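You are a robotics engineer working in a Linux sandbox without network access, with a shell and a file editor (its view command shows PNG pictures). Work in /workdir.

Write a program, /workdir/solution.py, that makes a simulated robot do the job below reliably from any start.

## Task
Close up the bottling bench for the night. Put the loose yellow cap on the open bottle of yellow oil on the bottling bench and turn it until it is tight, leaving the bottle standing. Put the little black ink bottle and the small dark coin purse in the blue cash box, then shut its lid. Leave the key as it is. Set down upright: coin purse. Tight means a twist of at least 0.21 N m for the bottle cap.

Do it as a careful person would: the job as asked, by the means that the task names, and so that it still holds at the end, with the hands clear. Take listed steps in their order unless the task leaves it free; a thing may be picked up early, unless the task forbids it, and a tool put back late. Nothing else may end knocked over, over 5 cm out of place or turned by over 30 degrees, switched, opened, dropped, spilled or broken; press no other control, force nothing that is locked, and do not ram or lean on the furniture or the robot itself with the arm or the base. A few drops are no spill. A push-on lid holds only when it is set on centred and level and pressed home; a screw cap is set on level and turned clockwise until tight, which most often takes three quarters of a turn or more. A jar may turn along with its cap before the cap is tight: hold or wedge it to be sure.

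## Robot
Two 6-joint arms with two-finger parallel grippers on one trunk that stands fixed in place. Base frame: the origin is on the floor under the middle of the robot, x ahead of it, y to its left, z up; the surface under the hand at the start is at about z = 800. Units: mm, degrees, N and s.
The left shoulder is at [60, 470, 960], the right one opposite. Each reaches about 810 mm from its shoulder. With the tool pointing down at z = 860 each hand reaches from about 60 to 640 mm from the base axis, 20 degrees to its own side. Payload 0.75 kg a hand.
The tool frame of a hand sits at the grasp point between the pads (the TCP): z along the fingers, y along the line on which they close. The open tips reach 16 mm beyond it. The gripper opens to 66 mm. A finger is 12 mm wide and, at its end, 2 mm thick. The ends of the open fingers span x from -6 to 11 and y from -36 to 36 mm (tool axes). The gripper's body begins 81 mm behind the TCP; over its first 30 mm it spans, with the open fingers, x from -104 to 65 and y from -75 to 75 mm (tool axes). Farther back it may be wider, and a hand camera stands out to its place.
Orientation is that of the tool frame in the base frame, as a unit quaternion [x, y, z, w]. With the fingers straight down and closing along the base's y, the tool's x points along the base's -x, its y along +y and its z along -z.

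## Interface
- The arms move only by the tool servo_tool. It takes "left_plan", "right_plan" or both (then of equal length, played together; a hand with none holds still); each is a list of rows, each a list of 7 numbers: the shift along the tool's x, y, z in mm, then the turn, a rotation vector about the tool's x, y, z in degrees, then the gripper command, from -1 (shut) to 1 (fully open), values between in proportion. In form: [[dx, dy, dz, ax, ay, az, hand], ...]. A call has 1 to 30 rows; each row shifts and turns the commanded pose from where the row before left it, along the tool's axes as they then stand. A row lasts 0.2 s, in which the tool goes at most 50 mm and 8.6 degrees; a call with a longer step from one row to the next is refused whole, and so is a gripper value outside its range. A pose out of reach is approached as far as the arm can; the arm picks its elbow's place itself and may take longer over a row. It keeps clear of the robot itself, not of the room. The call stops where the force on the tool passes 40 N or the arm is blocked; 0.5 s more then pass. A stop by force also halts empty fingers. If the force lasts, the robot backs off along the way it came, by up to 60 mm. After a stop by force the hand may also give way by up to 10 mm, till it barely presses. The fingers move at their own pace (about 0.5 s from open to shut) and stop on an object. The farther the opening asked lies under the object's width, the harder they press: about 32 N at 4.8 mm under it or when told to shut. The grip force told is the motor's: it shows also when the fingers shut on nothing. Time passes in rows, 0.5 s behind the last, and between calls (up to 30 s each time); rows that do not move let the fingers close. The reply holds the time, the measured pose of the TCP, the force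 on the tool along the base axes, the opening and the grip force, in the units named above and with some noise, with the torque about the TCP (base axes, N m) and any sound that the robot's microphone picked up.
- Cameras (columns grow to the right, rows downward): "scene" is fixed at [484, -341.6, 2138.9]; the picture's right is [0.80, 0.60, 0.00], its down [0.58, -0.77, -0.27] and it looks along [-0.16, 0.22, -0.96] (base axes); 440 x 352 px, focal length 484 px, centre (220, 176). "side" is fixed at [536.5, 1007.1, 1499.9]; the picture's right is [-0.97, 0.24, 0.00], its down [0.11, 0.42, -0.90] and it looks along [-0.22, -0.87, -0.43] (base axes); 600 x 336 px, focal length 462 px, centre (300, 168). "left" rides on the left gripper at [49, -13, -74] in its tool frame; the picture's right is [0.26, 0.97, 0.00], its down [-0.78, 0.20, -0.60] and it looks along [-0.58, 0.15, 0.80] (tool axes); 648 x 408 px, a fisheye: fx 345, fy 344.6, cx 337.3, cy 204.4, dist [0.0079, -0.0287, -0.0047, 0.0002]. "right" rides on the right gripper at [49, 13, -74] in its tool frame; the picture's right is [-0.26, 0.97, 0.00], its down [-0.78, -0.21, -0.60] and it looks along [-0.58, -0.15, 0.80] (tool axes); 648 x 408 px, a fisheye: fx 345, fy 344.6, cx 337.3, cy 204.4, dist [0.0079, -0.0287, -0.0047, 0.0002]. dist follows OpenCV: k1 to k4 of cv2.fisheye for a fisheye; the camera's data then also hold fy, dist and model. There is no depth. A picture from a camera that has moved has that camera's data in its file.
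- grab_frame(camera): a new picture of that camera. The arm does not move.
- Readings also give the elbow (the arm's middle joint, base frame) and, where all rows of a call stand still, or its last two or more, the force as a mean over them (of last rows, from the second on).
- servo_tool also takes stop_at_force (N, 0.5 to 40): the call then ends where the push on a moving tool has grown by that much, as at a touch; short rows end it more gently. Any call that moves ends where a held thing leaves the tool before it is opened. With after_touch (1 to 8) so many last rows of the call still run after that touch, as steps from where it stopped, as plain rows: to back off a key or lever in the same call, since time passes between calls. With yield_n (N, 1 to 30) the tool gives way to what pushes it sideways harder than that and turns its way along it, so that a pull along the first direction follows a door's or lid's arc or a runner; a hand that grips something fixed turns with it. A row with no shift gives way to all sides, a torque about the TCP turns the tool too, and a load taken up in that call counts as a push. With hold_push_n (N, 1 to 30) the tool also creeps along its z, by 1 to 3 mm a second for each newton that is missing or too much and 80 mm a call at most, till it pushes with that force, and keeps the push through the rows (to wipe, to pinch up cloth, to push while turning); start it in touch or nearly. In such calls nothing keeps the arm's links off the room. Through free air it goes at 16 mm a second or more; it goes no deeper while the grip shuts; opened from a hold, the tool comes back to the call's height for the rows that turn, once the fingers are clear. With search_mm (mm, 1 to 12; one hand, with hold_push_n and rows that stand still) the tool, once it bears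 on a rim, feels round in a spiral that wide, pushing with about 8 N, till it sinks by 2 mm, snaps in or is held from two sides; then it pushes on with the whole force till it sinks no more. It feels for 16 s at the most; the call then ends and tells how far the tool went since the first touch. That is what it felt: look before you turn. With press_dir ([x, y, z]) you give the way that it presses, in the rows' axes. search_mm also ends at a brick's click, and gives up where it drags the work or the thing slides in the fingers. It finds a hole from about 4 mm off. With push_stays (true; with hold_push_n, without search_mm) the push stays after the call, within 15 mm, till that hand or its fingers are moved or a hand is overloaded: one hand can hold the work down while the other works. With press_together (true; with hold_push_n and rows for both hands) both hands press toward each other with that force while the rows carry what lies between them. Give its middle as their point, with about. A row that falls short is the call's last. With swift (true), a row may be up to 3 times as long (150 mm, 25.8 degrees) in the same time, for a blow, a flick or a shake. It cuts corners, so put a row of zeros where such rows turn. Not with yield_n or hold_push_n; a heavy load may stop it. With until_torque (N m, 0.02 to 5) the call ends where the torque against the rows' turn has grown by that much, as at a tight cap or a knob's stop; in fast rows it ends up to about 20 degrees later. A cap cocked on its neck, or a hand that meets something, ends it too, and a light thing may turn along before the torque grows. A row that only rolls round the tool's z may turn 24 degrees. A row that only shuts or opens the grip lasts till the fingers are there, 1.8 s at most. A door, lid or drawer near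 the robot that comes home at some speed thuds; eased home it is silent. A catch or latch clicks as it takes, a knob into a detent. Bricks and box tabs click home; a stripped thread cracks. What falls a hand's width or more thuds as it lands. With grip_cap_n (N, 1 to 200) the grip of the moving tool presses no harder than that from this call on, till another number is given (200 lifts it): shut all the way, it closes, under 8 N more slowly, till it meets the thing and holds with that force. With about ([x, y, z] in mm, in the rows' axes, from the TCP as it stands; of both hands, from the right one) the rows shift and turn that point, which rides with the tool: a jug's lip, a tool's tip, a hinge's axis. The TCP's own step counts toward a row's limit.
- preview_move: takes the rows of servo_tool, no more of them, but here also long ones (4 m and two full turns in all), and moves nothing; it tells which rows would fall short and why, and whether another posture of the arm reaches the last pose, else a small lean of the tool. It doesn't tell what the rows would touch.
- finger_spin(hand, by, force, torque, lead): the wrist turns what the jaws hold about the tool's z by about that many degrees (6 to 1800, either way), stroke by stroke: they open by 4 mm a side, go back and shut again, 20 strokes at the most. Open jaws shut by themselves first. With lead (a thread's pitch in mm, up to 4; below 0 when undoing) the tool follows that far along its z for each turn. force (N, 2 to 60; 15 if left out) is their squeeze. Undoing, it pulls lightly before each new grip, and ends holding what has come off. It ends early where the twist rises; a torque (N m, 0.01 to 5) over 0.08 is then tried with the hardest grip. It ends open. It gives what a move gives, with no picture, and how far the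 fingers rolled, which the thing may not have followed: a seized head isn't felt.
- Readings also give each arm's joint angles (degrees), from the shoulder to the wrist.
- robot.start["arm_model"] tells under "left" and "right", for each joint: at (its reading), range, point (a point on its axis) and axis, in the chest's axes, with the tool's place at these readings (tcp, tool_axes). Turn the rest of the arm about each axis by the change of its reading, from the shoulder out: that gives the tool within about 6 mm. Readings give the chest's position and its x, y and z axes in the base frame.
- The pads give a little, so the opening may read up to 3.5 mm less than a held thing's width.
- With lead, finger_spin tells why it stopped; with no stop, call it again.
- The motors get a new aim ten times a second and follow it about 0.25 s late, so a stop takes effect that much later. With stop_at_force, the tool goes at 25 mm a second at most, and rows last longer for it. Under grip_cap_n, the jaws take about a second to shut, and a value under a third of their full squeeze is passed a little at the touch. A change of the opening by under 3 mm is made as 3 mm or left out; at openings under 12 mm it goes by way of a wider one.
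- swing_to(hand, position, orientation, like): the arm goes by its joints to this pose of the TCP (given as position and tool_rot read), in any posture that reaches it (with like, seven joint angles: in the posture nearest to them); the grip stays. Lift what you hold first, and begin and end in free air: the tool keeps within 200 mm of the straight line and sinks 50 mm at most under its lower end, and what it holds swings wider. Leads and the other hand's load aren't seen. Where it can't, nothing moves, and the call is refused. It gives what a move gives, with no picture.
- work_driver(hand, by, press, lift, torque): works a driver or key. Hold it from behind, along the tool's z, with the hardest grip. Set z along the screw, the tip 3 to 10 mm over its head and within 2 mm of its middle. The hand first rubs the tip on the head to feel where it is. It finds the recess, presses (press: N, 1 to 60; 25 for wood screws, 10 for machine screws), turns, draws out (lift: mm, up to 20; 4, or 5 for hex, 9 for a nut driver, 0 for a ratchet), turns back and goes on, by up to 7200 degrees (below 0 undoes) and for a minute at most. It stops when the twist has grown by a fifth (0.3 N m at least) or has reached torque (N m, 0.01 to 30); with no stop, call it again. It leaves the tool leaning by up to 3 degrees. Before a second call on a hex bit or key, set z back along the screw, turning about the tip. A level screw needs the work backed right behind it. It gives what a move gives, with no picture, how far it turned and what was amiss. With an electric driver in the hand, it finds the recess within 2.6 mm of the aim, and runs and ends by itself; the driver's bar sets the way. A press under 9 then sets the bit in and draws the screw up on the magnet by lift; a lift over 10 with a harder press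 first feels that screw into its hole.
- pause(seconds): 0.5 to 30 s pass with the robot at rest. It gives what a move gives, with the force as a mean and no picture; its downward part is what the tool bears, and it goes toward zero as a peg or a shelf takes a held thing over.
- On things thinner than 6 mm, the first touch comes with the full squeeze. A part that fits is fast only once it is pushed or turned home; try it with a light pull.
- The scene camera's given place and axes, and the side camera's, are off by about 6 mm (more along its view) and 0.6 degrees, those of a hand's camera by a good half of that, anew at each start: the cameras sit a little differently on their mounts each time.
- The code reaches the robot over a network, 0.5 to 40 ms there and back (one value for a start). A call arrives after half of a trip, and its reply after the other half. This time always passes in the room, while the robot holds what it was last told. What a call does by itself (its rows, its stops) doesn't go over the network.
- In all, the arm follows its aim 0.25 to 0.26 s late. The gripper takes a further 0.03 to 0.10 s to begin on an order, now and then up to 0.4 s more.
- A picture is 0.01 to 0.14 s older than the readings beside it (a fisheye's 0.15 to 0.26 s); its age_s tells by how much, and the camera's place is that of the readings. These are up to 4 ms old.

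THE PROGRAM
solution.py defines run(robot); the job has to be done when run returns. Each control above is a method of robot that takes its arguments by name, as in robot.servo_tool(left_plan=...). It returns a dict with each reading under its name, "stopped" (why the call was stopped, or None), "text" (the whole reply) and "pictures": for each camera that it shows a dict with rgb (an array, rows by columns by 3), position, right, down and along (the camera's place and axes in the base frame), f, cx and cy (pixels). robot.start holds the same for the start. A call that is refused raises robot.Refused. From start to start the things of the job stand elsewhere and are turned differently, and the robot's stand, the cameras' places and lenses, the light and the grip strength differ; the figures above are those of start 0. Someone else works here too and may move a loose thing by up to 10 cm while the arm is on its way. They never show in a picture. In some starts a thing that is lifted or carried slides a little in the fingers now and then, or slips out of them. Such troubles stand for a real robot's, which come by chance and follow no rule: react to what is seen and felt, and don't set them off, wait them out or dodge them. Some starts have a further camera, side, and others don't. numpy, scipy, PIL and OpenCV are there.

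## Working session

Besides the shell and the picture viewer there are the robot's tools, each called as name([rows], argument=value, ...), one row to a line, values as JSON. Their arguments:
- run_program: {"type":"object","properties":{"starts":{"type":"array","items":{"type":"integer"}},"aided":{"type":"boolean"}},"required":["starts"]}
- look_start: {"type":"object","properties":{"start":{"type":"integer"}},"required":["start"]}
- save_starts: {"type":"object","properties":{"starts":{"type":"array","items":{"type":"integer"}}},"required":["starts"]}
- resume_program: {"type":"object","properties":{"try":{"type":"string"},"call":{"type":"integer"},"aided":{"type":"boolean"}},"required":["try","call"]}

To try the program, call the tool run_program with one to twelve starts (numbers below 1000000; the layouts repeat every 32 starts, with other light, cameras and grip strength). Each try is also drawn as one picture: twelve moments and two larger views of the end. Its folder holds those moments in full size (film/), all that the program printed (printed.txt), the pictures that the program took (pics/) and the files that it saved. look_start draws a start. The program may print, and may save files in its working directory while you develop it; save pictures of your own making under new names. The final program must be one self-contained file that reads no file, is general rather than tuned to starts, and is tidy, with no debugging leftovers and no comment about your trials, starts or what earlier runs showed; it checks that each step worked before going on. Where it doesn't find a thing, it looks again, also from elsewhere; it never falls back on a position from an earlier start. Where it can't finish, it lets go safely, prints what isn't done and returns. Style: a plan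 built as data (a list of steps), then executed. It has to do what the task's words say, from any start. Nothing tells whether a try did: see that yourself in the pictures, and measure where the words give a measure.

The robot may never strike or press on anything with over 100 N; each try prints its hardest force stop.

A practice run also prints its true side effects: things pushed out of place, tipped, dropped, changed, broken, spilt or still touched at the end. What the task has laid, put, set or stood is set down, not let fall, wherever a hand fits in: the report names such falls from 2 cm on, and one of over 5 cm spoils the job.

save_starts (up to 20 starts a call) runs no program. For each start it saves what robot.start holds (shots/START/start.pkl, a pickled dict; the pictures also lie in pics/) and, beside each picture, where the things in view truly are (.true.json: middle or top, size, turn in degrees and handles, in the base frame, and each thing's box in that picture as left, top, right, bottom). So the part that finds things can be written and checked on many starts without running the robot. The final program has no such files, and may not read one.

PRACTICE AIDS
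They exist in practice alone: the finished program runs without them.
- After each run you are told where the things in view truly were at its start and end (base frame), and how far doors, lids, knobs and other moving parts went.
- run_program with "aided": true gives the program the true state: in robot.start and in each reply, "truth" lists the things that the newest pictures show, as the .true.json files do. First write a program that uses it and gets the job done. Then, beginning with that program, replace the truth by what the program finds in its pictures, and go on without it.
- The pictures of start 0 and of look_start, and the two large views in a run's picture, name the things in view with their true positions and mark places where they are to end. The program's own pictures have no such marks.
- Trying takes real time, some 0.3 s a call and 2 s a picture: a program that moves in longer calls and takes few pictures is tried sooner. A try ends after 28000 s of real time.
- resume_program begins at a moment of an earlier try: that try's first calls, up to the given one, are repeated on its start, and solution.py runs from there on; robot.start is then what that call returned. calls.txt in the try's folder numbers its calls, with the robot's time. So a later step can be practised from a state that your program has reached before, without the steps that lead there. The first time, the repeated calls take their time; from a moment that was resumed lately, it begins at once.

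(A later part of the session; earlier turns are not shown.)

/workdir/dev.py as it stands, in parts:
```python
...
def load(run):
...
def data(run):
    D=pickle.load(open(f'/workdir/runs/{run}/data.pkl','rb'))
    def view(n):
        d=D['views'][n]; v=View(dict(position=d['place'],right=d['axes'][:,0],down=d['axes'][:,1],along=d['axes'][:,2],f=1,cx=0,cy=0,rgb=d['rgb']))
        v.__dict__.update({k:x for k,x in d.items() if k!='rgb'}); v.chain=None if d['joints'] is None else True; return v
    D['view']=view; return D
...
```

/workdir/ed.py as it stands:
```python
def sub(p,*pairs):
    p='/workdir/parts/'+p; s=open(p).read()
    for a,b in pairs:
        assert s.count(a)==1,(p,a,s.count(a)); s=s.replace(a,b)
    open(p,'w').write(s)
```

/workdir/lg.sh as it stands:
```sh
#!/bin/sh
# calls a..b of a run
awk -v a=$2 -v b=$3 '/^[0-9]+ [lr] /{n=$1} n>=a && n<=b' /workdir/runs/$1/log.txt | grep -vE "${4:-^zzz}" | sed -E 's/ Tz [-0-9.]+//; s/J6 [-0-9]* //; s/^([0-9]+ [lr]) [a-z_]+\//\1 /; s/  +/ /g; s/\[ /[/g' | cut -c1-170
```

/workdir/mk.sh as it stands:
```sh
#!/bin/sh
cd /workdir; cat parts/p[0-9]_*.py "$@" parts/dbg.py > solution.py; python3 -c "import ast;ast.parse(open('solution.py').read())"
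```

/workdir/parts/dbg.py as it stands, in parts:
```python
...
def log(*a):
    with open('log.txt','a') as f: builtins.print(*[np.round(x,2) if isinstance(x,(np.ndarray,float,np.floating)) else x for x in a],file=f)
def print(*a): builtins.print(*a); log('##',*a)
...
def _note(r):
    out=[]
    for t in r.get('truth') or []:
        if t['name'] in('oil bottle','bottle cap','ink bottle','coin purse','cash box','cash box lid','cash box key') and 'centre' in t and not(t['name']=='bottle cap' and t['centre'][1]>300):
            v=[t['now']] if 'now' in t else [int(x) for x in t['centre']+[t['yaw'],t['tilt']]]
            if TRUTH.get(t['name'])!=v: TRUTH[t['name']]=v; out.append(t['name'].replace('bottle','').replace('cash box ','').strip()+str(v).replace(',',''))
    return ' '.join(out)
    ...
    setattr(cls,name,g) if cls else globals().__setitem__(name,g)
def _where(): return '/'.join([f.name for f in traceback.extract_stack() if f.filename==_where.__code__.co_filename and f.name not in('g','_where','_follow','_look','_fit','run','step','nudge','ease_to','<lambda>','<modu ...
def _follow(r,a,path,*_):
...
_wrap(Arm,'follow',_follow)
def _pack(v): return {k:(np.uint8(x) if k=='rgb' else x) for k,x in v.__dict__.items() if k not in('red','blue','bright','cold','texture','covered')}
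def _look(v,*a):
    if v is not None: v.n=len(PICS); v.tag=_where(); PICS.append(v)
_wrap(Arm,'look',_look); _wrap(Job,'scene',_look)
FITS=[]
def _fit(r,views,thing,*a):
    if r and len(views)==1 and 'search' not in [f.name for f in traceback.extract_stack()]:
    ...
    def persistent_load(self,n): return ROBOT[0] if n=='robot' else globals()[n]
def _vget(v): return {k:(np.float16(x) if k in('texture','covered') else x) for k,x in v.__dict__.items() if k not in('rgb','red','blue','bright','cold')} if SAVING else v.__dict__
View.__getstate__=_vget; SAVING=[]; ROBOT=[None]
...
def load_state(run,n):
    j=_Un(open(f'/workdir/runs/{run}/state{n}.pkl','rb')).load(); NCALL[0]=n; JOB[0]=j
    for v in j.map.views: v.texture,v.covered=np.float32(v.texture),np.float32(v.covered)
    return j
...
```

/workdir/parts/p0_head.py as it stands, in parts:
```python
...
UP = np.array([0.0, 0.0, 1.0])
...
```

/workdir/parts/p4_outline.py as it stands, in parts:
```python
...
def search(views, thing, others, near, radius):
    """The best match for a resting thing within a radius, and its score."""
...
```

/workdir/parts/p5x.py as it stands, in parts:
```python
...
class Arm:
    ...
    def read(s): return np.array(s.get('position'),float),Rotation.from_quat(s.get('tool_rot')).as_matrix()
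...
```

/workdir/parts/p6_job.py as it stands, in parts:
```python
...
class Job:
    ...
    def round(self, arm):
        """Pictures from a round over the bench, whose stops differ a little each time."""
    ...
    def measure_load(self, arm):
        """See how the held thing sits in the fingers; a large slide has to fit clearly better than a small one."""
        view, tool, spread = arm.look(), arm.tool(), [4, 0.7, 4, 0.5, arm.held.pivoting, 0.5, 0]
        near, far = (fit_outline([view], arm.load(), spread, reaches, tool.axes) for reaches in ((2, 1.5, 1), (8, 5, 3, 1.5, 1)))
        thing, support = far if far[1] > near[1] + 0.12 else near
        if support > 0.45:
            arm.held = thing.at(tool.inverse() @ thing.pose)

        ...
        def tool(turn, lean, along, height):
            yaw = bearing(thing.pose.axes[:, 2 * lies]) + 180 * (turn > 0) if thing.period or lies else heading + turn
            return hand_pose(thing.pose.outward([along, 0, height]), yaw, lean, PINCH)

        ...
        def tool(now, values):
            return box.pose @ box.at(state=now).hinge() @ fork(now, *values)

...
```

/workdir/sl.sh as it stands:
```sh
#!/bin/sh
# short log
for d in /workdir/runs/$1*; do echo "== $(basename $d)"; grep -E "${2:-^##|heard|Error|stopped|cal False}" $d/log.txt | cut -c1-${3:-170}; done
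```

```bash
cd /workdir && for d in runs/023*; do echo $d $(ls -l --time-style=+%H:%M $d/state39.pkl $d/log.txt | awk '{print $6}'); done; ./sl.sh 023 "^##|stopped|heard|STEP" 200 | cut -c1-200 | grep -v "STEP \(surv\|empty\)"
```

```text
runs/023_start36 05:39 05:07
runs/023_start37 05:20 05:07
runs/023_start40 05:54 05:07
runs/023_start48 05:51 05:08
runs/023_start61 05:48 05:07
runs/023_start7 05:54 05:08
== 023_start36
STEP fetch_bottle 
STEP seat_cap 
STEP tighten_cap 
STEP return_bottle 
STEP open_lid 
STEP stow ink bottle coin purse 
STEP stow coin purse 
STEP shut_lid 
399 r shut_lid/glide [280.7 -43.8 899.1] lag [-1 -1  2] J6 33 F [ -4 -22   0] Tz 0.23 w 65.9 ink[359 -33 828 -7 0] lid[-0.0] heard: thud
## The bench is closed up.
== 023_start37
STEP fetch_bottle 
## Trying to bring the bottle in reach: the oil bottle is not seen where it should be.
STEP fetch_bottle 
## Trying to bring the bottle in reach: the oil bottle is not seen where it should be.
STEP fetch_bottle 
## Trying to bring the bottle in reach: the oil bottle is not seen where it should be.
STEP fetch_bottle 
## Trying to bring the bottle in reach: the oil bottle is not seen where it should be.
STEP return_bottle 
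STEP open_lid 
STEP stow ink bottle coin purse 
STEP stow coin purse 
== 023_start40
STEP fetch_bottle 
STEP seat_cap 
92 r seat_cap/lower [ 340.6 -322.7 1031.6] lag [0 0 0] J6 63 F [3 1 6] Tz -0.02 w 29.5 oil[345 -318 912 52 1] cap[344 -316 1024 -152 1] stopped in row 3 (right hand): the force on the tool passed its 
## Trying to set the cap on: stopped in row 3 (right hand): the force on the tool passed its limit at 40 N (the readings are from after the stop); the commanded pose is now the measured one.
STEP fetch_bottle 
STEP seat_cap 
STEP tighten_cap 
STEP return_bottle 
STEP open_lid 
333 l set_down/lower [397.9 397.8 831.3] lag [0 0 0] J6 -131 F [-6  0  3] Tz 0.03 w 25.4 ink[406 400 824 -20 0] stopped in row 3 (left hand): the force on the tool passed its limit at 40 N (the readin
## Trying to clear the way into the box: stopped in row 3 (left hand): the force on the tool passed its limit at 40 N (the readings are from after the stop); the commanded pose is now the measured one
STEP open_lid 
STEP stow ink bottle coin purse 
STEP stow coin purse 
STEP shut_lid 
629 l shut_lid/glide [267.4 -37.7 899.9] lag [ 2  1 -3] J6 -147 F [0 1 2] Tz -0.28 w 66.1 lid[-0.0] heard: thud
## The bench is closed up.
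== 023_start48
STEP fetch_bottle 
STEP seat_cap 
174 r seat_cap/lower [ 412.4 -273.1 1027.7] lag [0 0 0] J6 67 F [-5 -2 -3] Tz -0.19 w 29.6 cap[401 -273 1024 -51 0] stopped in row 2 (right hand): the force on the tool passed its limit at 40 N (the r
## Trying to set the cap on: stopped in row 2 (right hand): the force on the tool passed its limit at 40 N (the readings are from after the stop); the commanded pose is now the measured one.
STEP fetch_bottle 
STEP seat_cap 
STEP tighten_cap 
STEP return_bottle 
STEP open_lid 
STEP stow ink bottle coin purse 
## Trying to stow the ink: the ink bottle is not seen where it should be.
STEP stow ink bottle coin purse 
## Trying to stow the ink: the ink bottle is not seen where it should be.
STEP stow ink bottle coin purse 
STEP stow coin purse 
STEP shut_lid 
668 r shut_lid/glide [ 392.3 -134.1  899.5] lag [ -1  -2 -11] J6 27 F [ 6  9 -7] Tz 0.23 w 65.9 lid[-0.0] heard: thud
## The bench is closed up.
== 023_start61
STEP fetch_bottle 
## Trying to bring the bottle in reach: the oil bottle is not seen where it should be.
STEP fetch_bottle 
STEP seat_cap 
STEP tighten_cap 
STEP return_bottle 
STEP open_lid 
STEP stow ink bottle coin purse 
STEP stow coin purse 
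STEP shut_lid 
662 r shut_lid/glide [361.1 -52.5 897. ] lag [ -1  -2 -12] J6 27 F [3 6 1] Tz 0.25 w 65.9 lid[-0.0] heard: thud
## The bench is closed up.
== 023_start7
STEP fetch_bottle 
56 r pick/glide [ 502.3 -214.1 1044.8] lag [0 0 0] J6 -7 F [ 0 -1  0] Tz 0.04 w 0.0 oil[501 -217 912 98 0] stopped in row 3 (right hand): the held thing left the tool; the commanded pose is now the me
## Trying to bring the bottle in reach: stopped in row 3 (right hand): the held thing left the tool; the commanded pose is now the measured one.
STEP fetch_bottle 
## Trying to bring the bottle in reach: the oil bottle is not seen where it should be.
STEP fetch_bottle 
STEP seat_cap 
STEP tighten_cap 
STEP return_bottle 
## Trying to put the bottle back: the oil bottle is not seen where it should be.
STEP return_bottle 
STEP open_lid 
STEP stow ink bottle coin purse 
STEP stow coin purse 
STEP shut_lid 
756 l shut_lid/glide [498.8  91.6 903.6] lag [ -1   0 -26] J6 152 F [ 16 -10  -8] Tz 0.37 w 66.0 lid[-0.0] heard: thud
## The bench is closed up.
```

```bash
cd /workdir && ./lg.sh 023_start40 74 92 | cut -c1-120; echo; ./lg.sh 023_start40 322 333 | cut -c1-120; echo;  ./lg.sh 023_start7 50 56| cut -c1-140; grep -E "oil bottle" runs/023_start{7,61,37}/log.txt | grep -E "fit|opt take|refine" | cut -c10-150 | head -40
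```

```text
74 r lower [340.2 -323.1 1052.1] lag [0 -2 5] F [1 -1 6] w 29.5 cap[344 -317 1044 -150 1]
75 r lower [339.8 -323.2 1049.7] lag [0 -2 4] F [3 0 7] w 29.5 cap[344 -317 1042 -150 1]
76 r lower [340.7 -322.8 1048. ] lag [1 -2 3] F [5 0 5] w 29.5 cap[345 -317 1040 -150 1]
77 r lower [340.6 -322.8 1047.3] lag [2 -1 3] F [3 0 6] w 29.5 cap[345 -317 1039 -150 1]
78 r lower [340.2 -323. 1046.4] lag [2 -1 3] F [4 -1 6] w 29.5 cap[344 -317 1038 -150 1]
79 r lower [339.1 -323.3 1044.1] lag [1 -1 3] F [5 0 6] w 29.5 cap[343 -317 1036 -150 1]
80 r lower [340.3 -322.7 1042.6] lag [1 -1 2] F [4 -1 5] w 29.5 cap[344 -317 1034 -150 1]
81 r lower [340.3 -322.7 1042.5] lag [1 0 4] F [1 0 3] w 29.5 cap[344 -317 1034 -151 1]
82 r lower [339.1 -323.2 1040.6] lag [0 0 4] F [2 1 6] w 29.5 cap[343 -317 1033 -150 1]
83 r lower [339.9 -323. 1038.9] lag [0 0 5] F [0 -1 6] w 29.5 cap[344 -317 1031 -150 1]
84 r lower [340.1 -322.8 1036.7] lag [0 0 4] F [0 0 6] w 29.5 cap[344 -317 1029 -150 1]
85 r lower [340. -323. 1035.2] lag [0 0 4] F [4 2 6] w 29.5 cap[344 -317 1027 -150 1]
86 r lower [340.5 -322.7 1034.9] lag [1 1 5] F [1 0 6] w 29.5 
87 r lower [340.6 -323.7 1031.8] lag [2 0 4] F [6 0 10] w 29.5 oil[345 -318 912 52 1] cap[344 -317 1024 -150 1]
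88 r lower [340.3 -323.4 1031.8] lag [2 0 5] F [12 0 16] w 29.5 cap[344 -317 1024 -151 1]
89 r lower [340.2 -323.7 1031.7] lag [2 -1 7] F [10 0 19] w 29.5 
90 r lower [340. -323.7 1031.6] lag [2 -1 12] F [10 -2 23] w 29.5 
91 r lower [339.6 -322.9 1031.6] lag [2 -1 17] F [7 -4 29] w 29.5 oil[344 -318 912 52 1] cap[343 -317 1024 -151 1]
92 r lower [340.6 -322.7 1031.6] lag [0 0 0] F [3 1 6] w 29.5 oil[345 -318 912 52 1] cap[344 -316 1024 -152 1] stopped i
## Trying to set the cap on: stopped in row 3 (right hand): the force on the tool passed its limit at 40 N (the readings

322 l glide [395.4 397.2 841.1] lag [4 -5 3] F [4 -2 7] w 25.2 ink[403 399 833 -20 3]
323 l lower [394.5 397.6 839.8] lag [4 -5 3] F [3 -1 6] w 25.2 ink[402 400 832 -20 3]
324 l lower [393.7 397.9 836.6] lag [2 -5 2] F [-4 0 4] w 25.2 ink[401 400 828 -19 2]
325 l lower [394.8 397.2 836.2] lag [2 -5 1] F [-3 0 6] w 25.2 ink[402 400 828 -19 3]
326 l lower [395.8 397.1 836.4] lag [2 -6 2] F [1 -1 6] w 25.2 ink[404 399 828 -19 3]
327 l lower [396.5 396.6 835.2] lag [4 -7 4] F [4 -3 7] w 25.2 ink[404 399 827 -20 3]
328 l lower [395.9 397.9 832.8] lag [4 -6 5] F [0 -2 7] w 25.2 ink[404 400 824 -19 3]
329 l lower [396.1 398. 832.6] lag [5 -6 7] F [3 -2 16] w 25.2 
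330 l lower [396.9 398. 831.9] lag [7 -5 9] F [1 -1 18] w 25.2 ink[405 400 824 -20 1]
331 l lower [397.7 397.9 831.4] lag [10 -5 13] F [-1 0 26] w 25.2 ink[405 400 824 -20 0]
332 l lower [398. 397.8 831. ] lag [13 -5 18] F [-5 2 33] w 25.4 
333 l lower [397.9 397.8 831.3] lag [0 0 0] F [-6 0 3] w 25.4 ink[406 400 824 -20 0] stopped in row 3 (left hand): the f
## Trying to clear the way into the box: stopped in row 3 (left hand): the force on the tool passed its limit at 40 N (t

50 r glide [503.9 -214.6 1028.5] lag [4 1 -13] F [19 12 6] w 43.0 
 fit 18 confirm/refine oil bottle [501.4 -215.1 800. ] d [1.1 3.2 0. ] yaw 0 tilt 0.0 state 148.9 sup 0.8
 refine oil bottle [501.36 -215.14 800. ] 148.92 0.42
52 r settle [503.3 -214.9 1027.8] lag [5 0 -14] F [23 12 7] w 43.0 
53 r grip [502.9 -215. 1027.8] lag [5 0 -14] F [23 12 7] w 25.0 
54 r glide [501. -215.6 1030.8] lag [3 0 -17] F [-8 -6 -12] w 25.0 oil[497 -219 915 98 0]
55 r glide [501.8 -214.7 1039.1] lag [1 0 -12] F [-11 -6 -11] w 25.0 oil[499 -217 923 98 1]
56 r glide [502.3 -214.1 1044.8] lag [0 0 0] F [0 -1 0] w 0.0 oil[501 -217 912 98 0] stopped in row 3 (right hand): the held thing left the 
## Trying to bring the bottle in reach: stopped in row 3 (right hand): the held thing left the tool; the commanded pose is now the measured 
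start7/log.txt:  opt take the oil bottle [   3.4     6.38    0.    218.    490.68 -224.22  -44.62] [37. 19. 24. 36. 28. 22. 27. 21.]
start7/log.txt:  fit 17 confirm/refine oil bottle [ 502.4 -215.4  800. ] d [2.2 3.  0. ] yaw 0 tilt 0.0 state 148.9 sup 0.95
start7/log.txt:  refine oil bottle [ 502.43 -215.4   800.  ] 148.92 0.47
start7/log.txt:  fit 18 confirm/refine oil bottle [ 501.4 -215.1  800. ] d [1.1 3.2 0. ] yaw 0 tilt 0.0 state 148.9 sup 0.8
start7/log.txt:  refine oil bottle [ 501.36 -215.14  800.  ] 148.92 0.42
start7/log.txt:  refine oil bottle [ 502.64 -216.67  800.  ] 149.4 0.67
start7/log.txt:  opt take the oil bottle [-162.94   -5.97    0.    218.    492.09 -220.06   -2.39] [36. 18. 26. 34. 29. 23. 26. 21.]
start7/log.txt:  fit 36 confirm/refine oil bottle [ 499.8 -213.8  800. ] d [-2.9  2.9  0. ] yaw 0 tilt 0.0 state 149.4 sup 0.73
start7/log.txt:  refine oil bottle [ 499.79 -213.78  800.  ] 149.4 0.39
start7/log.txt:  fit 37 confirm/refine oil bottle [ 499.9 -213.4  800. ] d [-2.7  3.2  0. ] yaw 0 tilt 0.0 state 149.4 sup 0.68
start7/log.txt:  refine oil bottle [ 499.93 -213.44  800.  ] 149.4 0.31
start7/log.txt:  fit 38 confirm/refine oil bottle [ 505.6 -226.8  800. ] d [16.3 -2.1  0. ] yaw -41 tilt 0.0 state 149.4 sup 0.23
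start7/log.txt:  refine oil bottle [ 505.6  -226.79  800.  ] 149.4 0.08
start7/log.txt:  refine oil bottle [ 517.38 -232.5   800.  ] 151.05 0.69
start7/log.txt:  opt take the oil bottle [   1.1     8.58    0.    218.    509.28 -249.11  -41.91] [22. 17. 23. 56. 30. 24. 27. 21.]
start7/log.txt:  fit 56 confirm/refine oil bottle [ 519.4 -228.5  800. ] d [2. 4. 0.] yaw -41 tilt 0.0 state 151.0 sup 0.81
start7/log.txt:  refine oil bottle [ 519.42 -228.55  800.  ] 151.05 0.35
start7/log.txt:  fit 57 confirm/refine oil bottle [ 522.2 -231.5  800. ] d [4.9 1.  0. ] yaw -41 tilt 0.0 state 151.0 sup 0.75
start7/log.txt:  refine oil bottle [ 522.25 -231.51  800.  ] 151.05 0.4
start7/log.txt:  fit 58 confirm/refine oil bottle [ 507.7 -249.   800. ] d [-1.4  0.1  0. ] yaw -89 tilt 0.0 state 151.0 sup 0.86
start7/log.txt:  refine oil bottle [ 507.68 -248.97  800.  ] 151.05 0.29
start7/log.txt:  opt take the oil bottle [ -23.99    5.24    0.    218.    505.16 -243.14  -56.67] [20. 60. 27. 21. 27. 21.]
start7/log.txt:  fit 69 confirm/refine oil bottle [ 502.8 -248.2  800. ] d [-4.1  0.1  0. ] yaw -89 tilt 0.0 state 151.0 sup 0.52
start7/log.txt:  refine oil bottle [ 502.81 -248.17  800.  ] 151.05 0.19
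start7/log.txt:  fit 70 confirm/refine oil bottle [ 511.8 -250.3  800. ] d [ 4.9 -2.1  0. ] yaw -89 tilt 0.0 state 151.0 sup 0.64
start7/log.txt:  refine oil bottle [ 511.77 -250.35  800.  ] 151.05 0.31
start7/log.txt:  fit 71 confirm/refine oil bottle [ 509.2 -246.3  800. ] d [ 3.  -2.9  0. ] yaw -74 tilt 0.0 state 151.0 sup 0.33
start7/log.txt:  refine oil bottle [ 509.2  -246.26  800.  ] 151.05 0.05
start7/log.txt:  refine oil bottle [ 498.85 -247.01  800.  ] 149.17 0.66
start61/log.txt:  opt take the oil bottle [  -2.34   21.57    0.    218.    516.56 -256.59   60.43] [50. 17. 20. 49. 31. 25. 27. 21.]
start61/log.txt:  fit 17 confirm/refine oil bottle [ 553.  -182.4  800. ] d [0.3 3.1 0. ] yaw 0 tilt 0.0 state 148.9 sup 0.85
start61/log.txt:  refine oil bottle [ 553.02 -182.39  800.  ] 148.89 0.11
start61/log.txt:  fit 18 confirm/refine oil bottle [ 553.2 -182.3  800. ] d [0.5 3.2 0. ] yaw 0 tilt 0.0 state 148.9 sup 0.7
start61/log.txt:  refine oil bottle [ 553.19 -182.27  800.  ] 148.89 0.12
start61/log.txt:  fit 19 confirm/refine oil bottle [ 519.1 -257.8  800. ] d [1.9 1.  0. ] yaw 14 tilt 0.0 state 148.9 sup 0.94
start61/log.txt:  refine oil bottle [ 519.11 -257.79  800.  ] 148.89 0.09
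start61/log.txt:  refine oil bottle [ 519.82 -261.13  800.  ] 148.8 0.63
start61/log.txt:  opt take the oil bottle [ 145.55   -5.49    0.    218.    495.41 -220.76   28.43] [21. 68. 28. 22. 27. 21.]
start61/log.txt:  fit 57 confirm/refine oil bottle [ 516.8 -263.8  800. ] d [-2.2 -3.9  0. ] yaw 14 tilt 0.0 state 148.8 sup 0.81
start61/log.txt:  refine oil bottle [ 516.8  -263.83  800.  ] 148.8 0.36
```

```bash
cd /workdir && ./lg.sh 023_start7 112 140 "search|refine" | cut -c1-120 | head -36; grep -n "STEP return" -A48 runs/023_start7/log.txt | sed -n 20,48p | sed -E 's/^[0-9]+-//; s/ Tz [-0-9.]+//; s/^([0-9]+ [lr]) [a-z_]+\//\1 /; s/  +/ /g; s/\[ /[/g' | cut -c1-120
```

```text
112 r glide [498.2 -216.6 1031.7] lag [3 1 -6] F [20 10 6] w 43.0 
113 r glide [497.6 -216.9 1024.2] lag [3 0 -10] F [22 12 5] w 43.0 
115 r settle [496.8 -216.3 1025.3] lag [2 -1 -14] F [3 2 -5] w 43.0 
116 r settle [497.4 -216.7 1027.5] lag [2 -1 -14] F [3 0 -6] w 43.0 
117 r grip [497.4 -216.8 1027.6] lag [2 -1 -14] F [5 2 -1] w 25.2 oil[500 -215 912 98 1]
118 r glide [497.2 -216.7 1030.8] lag [2 -1 -15] F [-6 -4 -12] w 25.2 oil[500 -216 915 99 1]
119 r glide [496.5 -217.2 1040.6] lag [1 -1 -9] F [-13 -7 -13] w 25.2 oil[499 -216 925 99 1]
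120 r glide [497.1 -216.7 1043.1] lag [-1 -2 -3] F [-19 -10 -13] w 25.2 oil[500 -215 928 99 1]
 opt put the oil bottle down [489.29 -224.73 -40.74] [41. 19. 23. 35. 30. 24.]
121 r glide [497.2 -217.4 1042.3] lag [2 -1 -6] F [13 6 3] w 25.2 oil[500 -216 927 95 0]
122 r glide [495.9 -217.8 1034.4] lag [3 0 -18] F [17 9 0] w 25.2 oil[498 -218 919 91 1]
123 r glide [494. -218.1 1041.8] lag [3 1 -18] F [24 14 4] w 25.2 oil[497 -217 926 87 0]
124 r glide [493.5 -220.1 1042. ] lag [4 1 -18] F [21 11 2] w 25.2 oil[498 -220 927 84 1]
125 r glide [491.1 -220.7 1041.7] lag [3 1 -18] F [7 3 -8] w 25.2 oil[495 -222 926 91 1]
126 r glide [491.5 -220. 1043.1] lag [4 2 -16] F [20 12 2] w 25.2 oil[497 -222 928 99 3]
127 r glide [488.4 -222.6 1039.4] lag [3 2 -17] F [23 13 3] w 25.2 oil[495 -226 925 107 4]
128 r glide [487.9 -223.6 1041.1] lag [2 1 -17] F [-3 -2 -12] w 25.2 oil[495 -228 926 116 5]
129 r glide [489.3 -224.6 1041.4] lag [4 0 -16] F [19 11 2] w 25.2 oil[499 -230 927 123 6]
130 r glide [487.2 -223.7 1038.9] lag [4 1 -17] F [16 8 -2] w 25.2 oil[497 -230 924 132 7]
131 r glide [484.9 -225.4 1039.1] lag [4 1 -17] F [19 11 0] w 25.2 oil[496 -233 925 140 8]
132 r lower [484.9 -225.4 1038.7] lag [3 0 -16] F [20 12 1] w 25.2 oil[497 -233 924 148 9]
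133 r lower [484.8 -224.1 1037.3] lag [2 2 -15] F [12 6 -3] w 25.2 oil[498 -231 923 156 9]
134 r lower [484.7 -224.9 1034.4] lag [1 2 -15] F [19 11 1] w 25.2 oil[499 -231 920 164 10]
135 r lower [485.1 -225.1 1034.4] lag [1 2 -13] F [12 8 0] w 25.2 oil[500 -231 920 172 10]
136 r lower [486.2 -225.7 1033.4] lag [1 1 -11] F [8 6 -3] w 25.2 oil[502 -231 919 -180 10]
137 r lower [487. -226.3 1033. ] lag [3 0 -8] F [10 6 0] w 25.2 oil[504 -230 919 -172 11]
138 r lower [485.4 -226.2 1028.6] lag [3 -1 -8] F [17 9 4] w 25.2 oil[502 -230 915 -163 11]
139 r lower [484.4 -224.8 1028.4] lag [1 0 -6] F [16 10 8] w 25.2 oil[502 -227 915 -155 11]
140 r lower [483.9 -224.3 1028.3] lag [0 1 -2] F [-6 -4 -4] w 25.2 oil[501 -225 915 -147 11]
457 r settle [514.8 -248.3 1027.8] lag [1 0 1] J6 21 F [11 4 6] w 42.0 
458 r settle [513.2 -249.3 1024.7] lag [1 1 -4] J6 21 F [1 1 -2] w 42.0 
459 r settle [511.8 -250.4 1025.6] lag [0 1 -8] J6 21 F [-4 -1 -7] w 42.0 
460 r settle [512.7 -249.7 1026.1] lag [-1 2 -11] J6 21 F [-2 -1 -6] w 42.0 
461 r settle [514.1 -249.7 1027.1] lag [0 2 -12] J6 21 F [-4 -1 -7] w 42.0 
462 r grip [514. -250.5 1027. ] lag [0 2 -13] J6 21 F [-10 -4 -6] w 30.0 oil[505 -252 912 130 0] cap[505 -252 1020 -112 
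463 r glide [513.4 -250.6 1029.7] lag [0 2 -16] J6 21 F [-3 -1 -10] w 30.0 oil[504 -253 915 130 0] cap[505 -253 1023 -11
464 r glide [513.2 -250.7 1037. ] lag [-1 1 -14] J6 21 F [-8 -3 -12] w 30.0 oil[505 -252 922 130 0] cap[505 -253 1030 -1
465 r glide [513.7 -251.7 1049.3] lag [-2 0 0] J6 21 F [-21 -10 -14] w 30.0 oil[506 -253 934 130 1] cap[505 -254 1042 -1
 opt put the oil bottle down [506.18 -243.33 -74.45] [21. 61. 27. 21.]
466 r glide [514.3 -250.8 1045.1] lag [1 -1 -1] J6 17 F [8 4 3] w 30.0 oil[506 -252 930 134 0] cap[506 -253 1038 -109 0]
467 r glide [511.9 -247.6 1043.4] lag [2 -1 -4] J6 14 F [8 4 2] w 30.0 oil[503 -249 929 138 1] cap[504 -250 1037 -105 1]
468 r glide [509.3 -244.6 1037.1] lag [2 -1 -10] J6 10 F [15 8 3] w 30.0 oil[500 -248 922 141 1] cap[501 -248 1030 -101 
469 r glide [509.2 -243.1 1034.6] lag [3 -1 -15] J6 7 F [21 10 2] w 30.0 oil[500 -247 920 144 1] cap[501 -247 1028 -98 1
470 r lower [507.9 -241.4 1029.6] lag [2 1 -18] J6 7 F [20 11 0] w 30.0 oil[498 -245 915 145 1] cap[500 -245 1022 -97 1]
471 r lower [508. -242.4 1031.8] lag [2 1 -18] J6 7 F [21 10 1] w 30.0 oil[498 -246 917 145 1] cap[500 -246 1025 -98 1]
472 r lower [507.8 -242.7 1030. ] lag [2 1 -18] J6 7 F [25 13 4] w 30.0 oil[499 -246 915 145 1] cap[499 -246 1023 -98 1]
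473 r lower [507.8 -242.7 1030. ] lag [1 1 -17] J6 7 F [7 4 -5] w 30.0 
474 r lower [508.9 -241.7 1027.8] lag [1 2 -16] J6 7 F [23 12 4] w 30.0 oil[500 -245 913 145 0] cap[501 -246 1021 -98 0]
475 r lower [508.2 -242.2 1027.1] lag [1 3 -15] J6 7 F [19 10 0] w 30.0 oil[500 -245 912 145 0] cap[500 -246 1020 -98 0]
476 r lower [508. -242.4 1027.1] lag [1 3 -10] J6 7 F [21 11 7] w 30.0 
477 r lower [508.1 -242.7 1027.1] lag [0 3 0] J6 7 F [-6 -2 -1] w 30.0 
478 r lower [508. -242.6 1027. ] lag [-1 3 7] J6 7 F [-5 -2 3] w 30.0 oil[499 -245 912 145 0] cap[500 -246 1020 -97 0]
479 r lower [506.8 -243.6 1028.9] lag [0 1 -13] J6 7 F [-8 -4 -12] w 30.0 oil[498 -247 914 145 0] cap[499 -247 1022 -97 
480 r grip [507. -243.5 1029.2] lag [0 2 -12] J6 7 F [0 0 -6] w 43.0 oil[497 -247 912 145 0] cap[497 -247 1020 -97 0]
481 r glide [507.2 -243.3 1035.5] lag [0 2 -13] J6 7 F [-2 0 -10] w 43.0 
482 r glide [506.2 -244. 1037.8] lag [-1 1 -12] J6 7 F [-4 0 -8] w 43.0 
483 r glide [506.7 -244. 1048.2] lag [-1 1 -4] J6 7 F [-10 -5 -8] w 43.0 
484 r glide [506. -243.6 1054.6] lag [-2 0 4] J6 7 F [-20 -10 -10] w 43.0 
```

```bash
cd /workdir && grep -E "ink" runs/023_start48/log.txt | sed -E 's/ Tz [-0-9.]+//; s/^([0-9]+ [lr]) [a-z_]+\//\1 /; s/  +/ /g; s/\[ /[/g' | cut -c1-150 | head -24; grep -E "lower|fit.*cap|neck" runs/023_start48/log.txt | sed -E 's/ Tz [-0-9.]+//; s/J6 [-0-9]* //; s/^([0-9]+ [lr]) [a-z_]+\//\1 /; s/  +/ /g; s/\[ /[/g' | cut -c1-130 | head -64
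```

```text
oil[401 -274 912 49 0] coin purse[323 93 832 -83 0] ink[500 180 824 -90 0] lid[76.0] key[90.0] cash box[461 -30 829 -90 0] cap[420 -350 807 -90 0]
 search ink bottle [503.41 185.75 800. ] 0 0 0.0 0.64
 refine ink bottle [503.78 185.81 800. ] 0.0 0.58
STEP stow ink bottle coin purse 
 opt take the ink bottle [-130.67 -27.51 0. 23.33 1.2 -7. 74.86] [19. 19. 17. 16. 21.]
 fit 55 confirm/refine ink bottle [503.9 185.8 800. ] d [0.1 0. 0. ] yaw 0 tilt 0.0 state 0.0 sup 1.0
 refine ink bottle [503.87 185.84 800. ] 0.0 0.21
 fit 56 confirm/refine ink bottle [503.8 186.3 800. ] d [0. 0.5 0. ] yaw 0 tilt 0.0 state 0.0 sup 0.96
 refine ink bottle [503.81 186.32 800. ] 0.0 -0.03
## Trying to stow the ink: the ink bottle is not seen where it should be.
 refine ink bottle [503.7 185.62 800. ] 0.0 0.61
STEP stow ink bottle coin purse 
 opt take the ink bottle [-165.59 -24.92 0. 22.29 20.5 -9.88 86.31] [38. 15. 17. 43. 53.]
 fit 74 confirm/refine ink bottle [504. 185.6 800. ] d [0.3 0. 0. ] yaw 0 tilt 0.0 state 0.0 sup 1.0
 refine ink bottle [504.02 185.64 800. ] 0.0 0.18
 fit 75 confirm/refine ink bottle [503.5 185.7 800. ] d [-0.2 0.1 0. ] yaw 0 tilt 0.0 state 0.0 sup 1.0
 refine ink bottle [503.48 185.7 800. ] 0.0 0.02
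## Trying to stow the ink: the ink bottle is not seen where it should be.
 refine ink bottle [503.96 185.57 800. ] 0.0 0.61
STEP stow ink bottle coin purse 
 opt take the ink bottle [165.06 -28.84 0. 24.69 -5.41 -7.44 133.81] [21. 20. 19. 28. 47.]
 fit 93 confirm/refine ink bottle [504.2 185.8 800. ] d [0.2 0.3 0. ] yaw 0 tilt 0.0 state 0.0 sup 0.99
 refine ink bottle [504.19 185.84 800. ] 0.0 0.31
 fit 94 confirm/refine ink bottle [503.6 185.7 800. ] d [-0.3 0.2 0. ] yaw 0 tilt 0.0 state 0.0 sup 0.99
 fit 17 confirm/refine bottle cap [428.1 -346.6 800. ] d [1. -1.4 0. ] yaw 0 tilt 0.0 state 0.0 sup 1.0
 fit 18 confirm/refine bottle cap [428.3 -347.9 800. ] d [1.2 -2.7 0. ] yaw 0 tilt 0.0 state 0.0 sup 1.0
 neck 19 [408.51 -269.75 1020. ] d [1.2 1.5 0. ] 7.73 cam [-0.06 -2.5 142.62]
 fit 20 measure_load/<genexpr> bottle cap [398.6 -301.8 1061.5] d [-0.2 0.4 1.4] yaw 0 tilt 12.7 state 0.0 sup 1.0
 fit 20 measure_load/<genexpr> bottle cap [398.6 -301.8 1061.5] d [-0.2 0.4 1.4] yaw 0 tilt 12.7 state 0.0 sup 1.0
 fit 21 measure_load/<genexpr> bottle cap [410.1 -272. 1081.4] d [0.1 -0.3 -0.4] yaw 34 tilt 2.0 state 0.0 sup 1.0
 fit 21 measure_load/<genexpr> bottle cap [410.1 -272. 1081.4] d [0.1 -0.3 -0.4] yaw 34 tilt 2.0 state 0.0 sup 1.0
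77 r lower [412.7 -274.3 1056.6] lag [2 0 -2] F [12 4 7] w 30.1 cap[400 -273 1046 -56 1]
78 r lower [412.6 -274.4 1055.2] lag [2 0 1] F [8 2 8] w 30.1 cap[400 -273 1045 -56 1]
79 r lower [412.6 -274.6 1052.6] lag [1 -1 2] F [9 2 6] w 30.1 cap[400 -273 1042 -56 1]
80 r lower [412.7 -274.2 1051.7] lag [1 -1 3] F [-4 -1 1] w 30.1 cap[400 -273 1041 -56 1]
81 r lower [412.5 -274.1 1049.2] lag [1 -1 4] F [-7 -2 0] w 30.1 cap[400 -273 1039 -56 1]
82 r lower [412.5 -274. 1049. ] lag [0 -1 5] F [-1 -1 5] w 30.1 cap[400 -273 1038 -56 1]
83 r lower [413.4 -273.7 1045.3] lag [1 0 4] F [4 2 7] w 30.1 cap[401 -273 1034 -55 1]
84 r lower [413.6 -273.8 1044. ] lag [2 0 3] F [7 2 6] w 30.1 cap[401 -273 1033 -56 1]
85 r lower [412.9 -274. 1042.2] lag [2 1 1] F [12 4 8] w 30.1 oil[401 -274 912 48 0] cap[401 -273 1032 -56 1]
86 r lower [412.9 -274. 1042.2] lag [2 1 2] F [15 4 12] w 30.1 
87 r lower [412.9 -273.9 1042.1] lag [2 1 3] F [15 4 14] w 30.1 oil[401 -274 912 49 0]
88 r lower [412.8 -274. 1042.2] lag [2 2 7] F [15 5 17] w 30.1 
89 r lower [412.6 -274.1 1042.4] lag [1 2 13] F [14 3 25] w 30.1 cap[400 -273 1032 -56 1]
90 r lower [412.6 -273.9 1042.5] lag [1 2 20] F [8 1 25] w 30.1 oil[401 -274 912 48 0] cap[400 -272 1032 -56 1]
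91 r lower [410.2 -274.5 1042.5] lag [-1 0 1] F [-16 -5 -6] w 30.1 oil[400 -275 912 48 1] cap[398 -274 1032 -56 1]
 fit 22 measure_load/<genexpr> bottle cap [405.8 -270.1 1026.7] d [0.1 -0. 0.4] yaw 34 tilt 0.5 state 0.0 sup 1.0
 fit 22 measure_load/<genexpr> bottle cap [405.8 -270.1 1026.7] d [0.1 -0. 0.4] yaw 34 tilt 0.5 state 0.0 sup 1.0
 fit 23 measure_load/<genexpr> bottle cap [408.2 -269.9 1045.3] d [-0.3 0.3 -0.2] yaw 34 tilt 0.7 state 0.0 sup 1.0
 fit 23 measure_load/<genexpr> bottle cap [408.2 -269.9 1045.3] d [-0.3 0.3 -0.2] yaw 34 tilt 0.7 state 0.0 sup 1.0
99 r lower [413.5 -274.6 1049.3] lag [1 0 1] F [9 3 6] w 30.1 cap[401 -273 1039 -56 1]
100 r lower [413.8 -275. 1047.7] lag [2 0 -3] F [14 4 6] w 30.1 cap[402 -274 1037 -56 1]
101 r lower [413.8 -275. 1046.8] lag [3 0 -5] F [16 4 5] w 30.1 
102 r lower [413.9 -275. 1045.5] lag [3 -1 -7] F [18 5 5] w 30.1 cap[401 -274 1035 -56 1]
103 r lower [413.7 -274.3 1044.5] lag [4 0 -8] F [19 5 4] w 30.1 cap[401 -273 1034 -56 1]
104 r lower [413.7 -274.2 1044.6] lag [4 0 -8] F [17 5 2] w 30.1 
105 r lower [412.6 -274.5 1042.5] lag [3 0 -8] F [19 6 5] w 30.1 cap[400 -273 1033 -56 1]
106 r lower [412.6 -274. 1042.1] lag [3 1 -8] F [16 5 4] w 30.1 cap[400 -273 1032 -55 1]
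107 r lower [412.9 -273.8 1041.8] lag [2 1 -6] F [18 6 6] w 30.1 cap[401 -273 1032 -56 1]
108 r lower [413. -274. 1042.] lag [2 2 1] F [17 5 12] w 30.1 
109 r lower [413.1 -274.2 1042.2] lag [1 2 8] F [5 1 10] w 30.1 
110 r lower [413. -274.3 1042.2] lag [1 3 15] F [12 2 22] w 30.1 
111 r lower [411.5 -275.3 1042. ] lag [2 -1 -9] F [7 2 -3] w 30.1 cap[399 -274 1032 -56 1]
 fit 24 measure_load/<genexpr> bottle cap [407. -270.2 1026.2] d [0.3 0.2 0.1] yaw 34 tilt 0.3 state 0.0 sup 1.0
 fit 24 measure_load/<genexpr> bottle cap [407. -270.2 1026.2] d [0.3 0.2 0.1] yaw 34 tilt 0.3 state 0.0 sup 1.0
 fit 25 measure_load/<genexpr> bottle cap [408.1 -270. 1048.2] d [0. -0.4 -0.3] yaw 35 tilt 0.3 state 0.0 sup 1.0
 fit 25 measure_load/<genexpr> bottle cap [408.1 -270. 1048.2] d [0. -0.4 -0.3] yaw 35 tilt 0.3 state 0.0 sup 1.0
119 r lower [413.7 -274.1 1051.6] lag [0 0 5] F [1 1 5] w 30.1 cap[402 -273 1041 -56 1]
120 r lower [413.6 -274. 1050. ] lag [0 1 5] F [3 2 6] w 30.1 cap[401 -273 1039 -56 1]
121 r lower [415.2 -274.8 1047.6] lag [1 0 4] F [4 2 7] w 30.1 cap[403 -274 1037 -56 0]
122 r lower [414.9 -274.8 1046.2] lag [1 0 3] F [2 2 4] w 30.1 cap[403 -274 1036 -56 1]
123 r lower [414.9 -274.8 1046.2] lag [2 0 4] F [4 2 6] w 30.1 
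124 r lower [413.8 -274.7 1042.7] lag [2 -1 2] F [8 1 6] w 30.1 cap[401 -274 1032 -56 1]
125 r lower [413.8 -274.7 1042.7] lag [1 -1 2] F [7 2 6] w 30.1 
126 r lower [414.3 -274.1 1042. ] lag [1 -1 3] F [13 2 12] w 30.1 cap[402 -273 1032 -56 0]
127 r lower [414.5 -273.7 1042.2] lag [2 0 6] F [14 2 16] w 30.1 cap[402 -272 1032 -56 0]
128 r lower [414.1 -273.8 1042.4] lag [2 1 10] F [12 2 18] w 30.1 cap[402 -272 1032 -56 1]
129 r lower [413.7 -274.3 1042.7] lag [1 1 17] F [-1 0 15] w 30.1 cap[401 -273 1032 -56 1]
130 r lower [412.9 -274. 1042.4] lag [0 -1 3] F [-14 -5 -4] w 30.1 oil[400 -274 912 48 0] cap[400 -273 1032 -56 1]
 fit 26 measure_load/<genexpr> bottle cap [408.2 -269. 1026.6] d [-0.3 0.2 0.3] yaw 35 tilt 0.7 state 0.0 sup 1.0
 fit 26 measure_load/<genexpr> bottle cap [408.2 -269. 1026.6] d [-0.3 0.2 0.3] yaw 35 tilt 0.7 state 0.0 sup 1.0
 fit 27 measure_load/<genexpr> bottle cap [409.3 -269.1 1046. ] d [0.3 -0.1 -0.1] yaw 34 tilt 0.2 state 0.0 sup 1.0
 fit 27 measure_load/<genexpr> bottle cap [409.3 -269.1 1046. ] d [0.3 -0.1 -0.1] yaw 34 tilt 0.2 state 0.0 sup 1.0
138 r lower [413.8 -273.1 1052. ] lag [1 0 4] F [6 2 6] w 30.1 cap[402 -272 1041 -56 1]
139 r lower [413.5 -273.7 1050. ] lag [2 -1 4] F [6 2 6] w 30.1 cap[401 -273 1039 -56 0]
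140 r lower [413.2 -273. 1045.7] lag [1 0 2] F [8 2 6] w 30.1 cap[401 -272 1035 -56 0]
141 r lower [413.7 -272.9 1044.6] lag [2 0 0] F [7 2 4] w 30.1 cap[401 -272 1034 -56 0]
142 r lower [413.5 -272.8 1044.5] lag [2 0 0] F [8 3 5] w 30.1 cap[401 -272 1034 -56 1]
```

```bash
cd /workdir && cat > t26.py <<'E'
import re,glob,sys
import numpy as np
for d in sorted(glob.glob('runs/'+sys.argv[1]+'*')):
    L=open(d+'/log.txt').read().split('\n'); neck=None; out=[]; last=''; oil=cap=''
    for l in L:
        m=re.search(r'neck \d+ \[(.*?)\] d \[(.*?)\]',l)
        if m: neck=np.array(m[1].split(),float); out.append('neck d '+m[2])
        m=re.search(r'oil\[(.*?)\]',l); oil=m[1] if m else oil
        m=re.search(r'cap\[(.*?)\]',l); cap=m[1] if m else cap
        m=re.search(r'fit \d+ measure_load.* bottle cap \[(.*?)\].*tilt (\S+)',l)
        if m and 'lower' in last: out.append(f"   {np.round(np.array(m[1].split(),float)-neck,1)} tilt {m[2]} oil {oil} cap {cap}")
        last=l
    print(d,*out,sep='\n')
E
python3 t26.py 023; ./lg.sh 023_start48 143 174 | cut -c1-110 | grep -v glide
```

```text
runs/023_start36
neck d 0.4 1.5 0. 
   [ 0.3 -0.4 -3.2] tilt 0.9 oil 439 -238 912 1 0 cap 439 -238 1024 -70 1
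runs/023_start37
runs/023_start40
neck d 0.3 0.1 0. 
neck d 1.1 0.8 0. 
   [-0.8  0.8 -3.5] tilt 1.1 oil 342 -320 912 52 0 cap 341 -319 1024 -152 1
runs/023_start48
neck d 1.2 1.5 0. 
   [-2.7 -0.4  6.7] tilt 0.5 oil 400 -275 912 48 1 cap 398 -274 1032 -56 1
   [-1.5 -0.4  6.2] tilt 0.3 oil 401 -274 912 48 0 cap 399 -274 1032 -56 1
   [-0.3  0.8  6.6] tilt 0.7 oil 400 -274 912 48 0 cap 400 -273 1032 -56 1
   [1.  1.9 6.2] tilt 1.0 oil 401 -274 912 48 0 cap 401 -271 1032 -56 0
neck d 0.4 2.9 0. 
   [ 0.1 -0.1 -2. ] tilt 3.0 oil 400 -276 912 49 0 cap 399 -275 1024 -50 1
runs/023_start61
neck d -0.8  1.2  0. 
   [-0.9 -0.7  5.7] tilt 7.7 oil 517 -257 912 -18 0 cap 515 -258 1034 -31 10
   [0.7 0.3 3.8] tilt 1.7 oil 517 -257 912 -18 0 cap 517 -257 1033 -29 5
   [-0.3 -0.8  3.6] tilt 0.7 oil 516 -257 912 -18 0 cap 517 -258 1032 -29 4
   [1.3 0.9 3.7] tilt 0.7 oil 517 -257 912 -18 0 cap 518 -256 1033 -29 5
   [-1.6  0.2 -4.4] tilt 1.5 oil 517 -257 912 -18 1 cap 516 -257 1024 -29 1
runs/023_start7
neck d -0.8  0.7  0. 
   [-0.9  0.9 -2.3] tilt 1.4 oil 506 -249 912 148 1 cap 505 -249 1024 -107 1
143 r lower [412.4 -273.4 1043.2] lag [1 0 0] F [10 3 5] w 30.1 cap[400 -272 1033 -56 1]
144 r lower [413.2 -273.3 1043.3] lag [1 0 2] F [8 2 6] w 30.1 cap[401 -272 1033 -56 1]
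145 r lower [413.7 -273.3 1042.1] lag [1 1 3] F [15 4 14] w 30.1 cap[402 -272 1032 -56 0]
146 r lower [413.6 -273.3 1042.2] lag [1 1 7] F [14 3 18] w 30.1 cap[401 -272 1032 -56 1]
147 r lower [413.6 -273.3 1042.4] lag [1 1 14] F [14 3 24] w 30.1 
148 r lower [413.5 -273.1 1042.1] lag [2 1 21] F [15 0 32] w 30.1 cap[401 -271 1032 -56 0]
149 r lower [413.3 -272.8 1041.9] lag [1 1 3] F [0 0 5] w 30.1 
 fit 28 measure_load/<genexpr> bottle cap [409.5 -267.9 1026.2] d [0.5 -0.1 0.2] yaw 34 tilt 1.0 state 0.0 sup
 fit 28 measure_load/<genexpr> bottle cap [409.5 -267.9 1026.3] d [0.5 -0.1 0.3] yaw 34 tilt 1.0 state 0.0 sup
 held [1.62 0.22 10.14] [27.49 0.17 -50.28]
 fit 29 measure_load/<genexpr> bottle cap [409.3 -269.2 1045.7] d [-0.5 -0.2 -0.1] yaw 34 tilt 0.6 state 0.0 s
 fit 29 measure_load/<genexpr> bottle cap [409.3 -269.2 1045.7] d [-0.5 -0.2 -0.1] yaw 34 tilt 0.6 state 0.0 s
 held [1.77 -0.25 10.34] [27.43 0.18 -50.31]
157 r lower [411.6 -272.9 1051.2] lag [1 0 4] F [5 0 7] w 30.1 cap[399 -272 1041 -55 1]
158 r lower [411.1 -273.8 1048.4] lag [0 0 3] F [6 3 6] w 30.1 cap[399 -272 1038 -56 1]
159 r lower [411.8 -273.7 1048.2] lag [0 0 2] F [1 0 3] w 30.1 
160 r lower [412.3 -272.6 1048.6] lag [1 1 3] F [5 2 6] w 30.1 cap[400 -272 1038 -56 1]
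161 r lower [411.6 -273.4 1045.1] lag [0 1 3] F [6 3 6] w 30.1 cap[399 -272 1035 -56 1]
162 r lower [411.6 -274.2 1044.8] lag [0 1 3] F [1 1 5] w 30.1 cap[399 -273 1035 -56 1]
163 r lower [412.8 -274.2 1042.5] lag [1 0 3] F [2 0 3] w 30.1 cap[400 -273 1032 -56 1]
164 r lower [412.6 -274.1 1042. ] lag [2 0 3] F [8 2 8] w 30.1 
165 r lower [412.4 -273.1 1042. ] lag [2 0 6] F [15 2 16] w 30.1 oil[401 -273 912 48 0] cap[400 -272 1032 -56 
166 r lower [411.9 -273.4 1041.9] lag [2 0 9] F [17 2 19] w 30.1 oil[401 -274 912 48 0] cap[400 -272 1032 -56 
167 r lower [412.2 -273.8 1042. ] lag [2 0 17] F [8 0 22] w 30.1 oil[401 -274 912 49 0] cap[400 -272 1031 -56 
168 r lower [411.2 -273.2 1039.1] lag [2 1 21] F [10 1 25] w 30.4 cap[399 -272 1029 -57 11]
169 r lower [410. -272.1 1036.1] lag [0 2 23] F [-4 -4 20] w 30.1 oil[400 -273 912 49 1] cap[398 -271 1027 -57
170 r lower [410.2 -271.6 1036.1] lag [-1 4 27] F [-5 -3 24] w 30.1 cap[398 -270 1027 -56 15]
171 r lower [412.7 -273.7 1032.3] lag [0 4 29] F [2 -2 28] w 29.8 oil[401 -273 912 49 0] cap[400 -273 1024 -54
172 r lower [413.1 -274.8 1031.8] lag [1 3 31] F [8 0 36] w 29.8 oil[401 -274 912 49 0] cap[401 -274 1024 -54 
173 r lower [412.4 -274. 1028.2] lag [2 3 31] F [11 1 38] w 29.6 oil[401 -273 912 49 0] cap[400 -273 1024 -51 
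174 r lower [412.4 -273.1 1027.7] lag [0 0 0] F [-5 -2 -3] w 29.6 cap[401 -273 1024 -51 0] stopped in row 2 (r
## Trying to set the cap on: stopped in row 2 (right hand): the force on the tool passed its limit at 40 N (th
```

```bash
cd /workdir && grep -l search_mm runs/*/solution.py; grep -h "search_mm" runs/*/solution.py | sort | uniq -c | cut -c1-260; grep -il "spiral\|felt\|drag" runs/*/log.txt runs/*/printed.txt 2>/dev/null; grep -ih "spiral\|felt\|drag" runs/*/log.txt runs/*/printed.txt 2>/dev/null | cut -c1-400 | head
```

```text
(no output)
```

```bash
cd /workdir && python3 - <<'E'
from ed import sub
sub('dbg.py',("    if v is not None: v.n=len(PICS); v.tag=_where(); PICS.append(v)","""    if v is not None:
        v.n=len(PICS); v.tag=_where(); PICS.append(v)
        for k,w in enumerate(PICS[:-1]):
            if not isinstance(w,dict) and JOB[0] and JOB[0].map and w not in JOB[0].map.views: PICS[k]=_pack(w)"""),
("def _pack(v): return {","def _pack(v): return v if isinstance(v,dict) else {"),
("def _vget(v): return {k:(np.float16(x) if k in('texture','covered') else x) for k,x in v.__dict__.items() if k not in('rgb','red','blue','bright','cold')} if SAVING else v.__dict__",
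"def _vget(v): return {k:(cv2.imencode('.png',np.uint8(np.round(x*127+127)))[1] if k in('texture','covered') else x) for k,x in v.__dict__.items() if k not in('rgb','red','blue','bright','cold','free')} if SAVING else v.__dict__"),
("    for v in j.map.views: v.texture,v.covered=np.float32(v.texture),np.float32(v.covered)","    for v in j.map.views: v.texture,v.covered=[np.float32(x) if x.dtype!=np.uint8 else np.float32(cv2.imdecode(x,0))/127-1 for x in(v.texture,v.covered)]"),
("'<lambda>',","'<lambda>','<genexpr>',"))
s=open('dev.py').read().replace("    for v in j.map.views: v.texture,v.covered=np.float32(v.texture),np.float32(v.covered)","    for v in j.map.views: v.texture,v.covered=[np.float32(x) if x.dtype!=np.uint8 else np.float32(cv2.imdecode(x,0))/127-1 for x in(v.texture,v.covered)]"); open('dev.py','w').write(s)
E
cat >> parts/dbg.py <<'E'
def aim_at(run,call,side):
    L=[int(l.split()[0]) for l in open(f'/workdir/runs/{run}/log.txt') if l.split()[1:2] in(['l'],['r'])]; J=pickle.load(open(f'/workdir/runs/{run}/data.pkl','rb'))['joints']
    return [j[2] for n,j in zip(L,J) if n<=call and j[0]==side][-1]
E
cat > parts/exp9.py <<'E'
def run(robot):
    j=load_state('023_start48',39); a=j.arms[0]; a.reply=robot.start; a.aim=aim_at('023_start48',85,'right'); a.opening=0
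    down=(-UP@a.tool().axes).tolist()
    r=robot.servo_tool(right_plan=[[0,0,0,0,0,0,-1]]*3,hold_push_n=8,search_mm=3,press_dir=down)
    print(r['text'],r['stopped'],_note(r))
    r=robot.servo_tool(right_plan=[[0,0,0,0,0,0,-1]]*3)
    print(r['right_position'],r['right_ft_force'],_note(r))
E
./mk.sh parts/exp9.py
```

```text
(no output)
```

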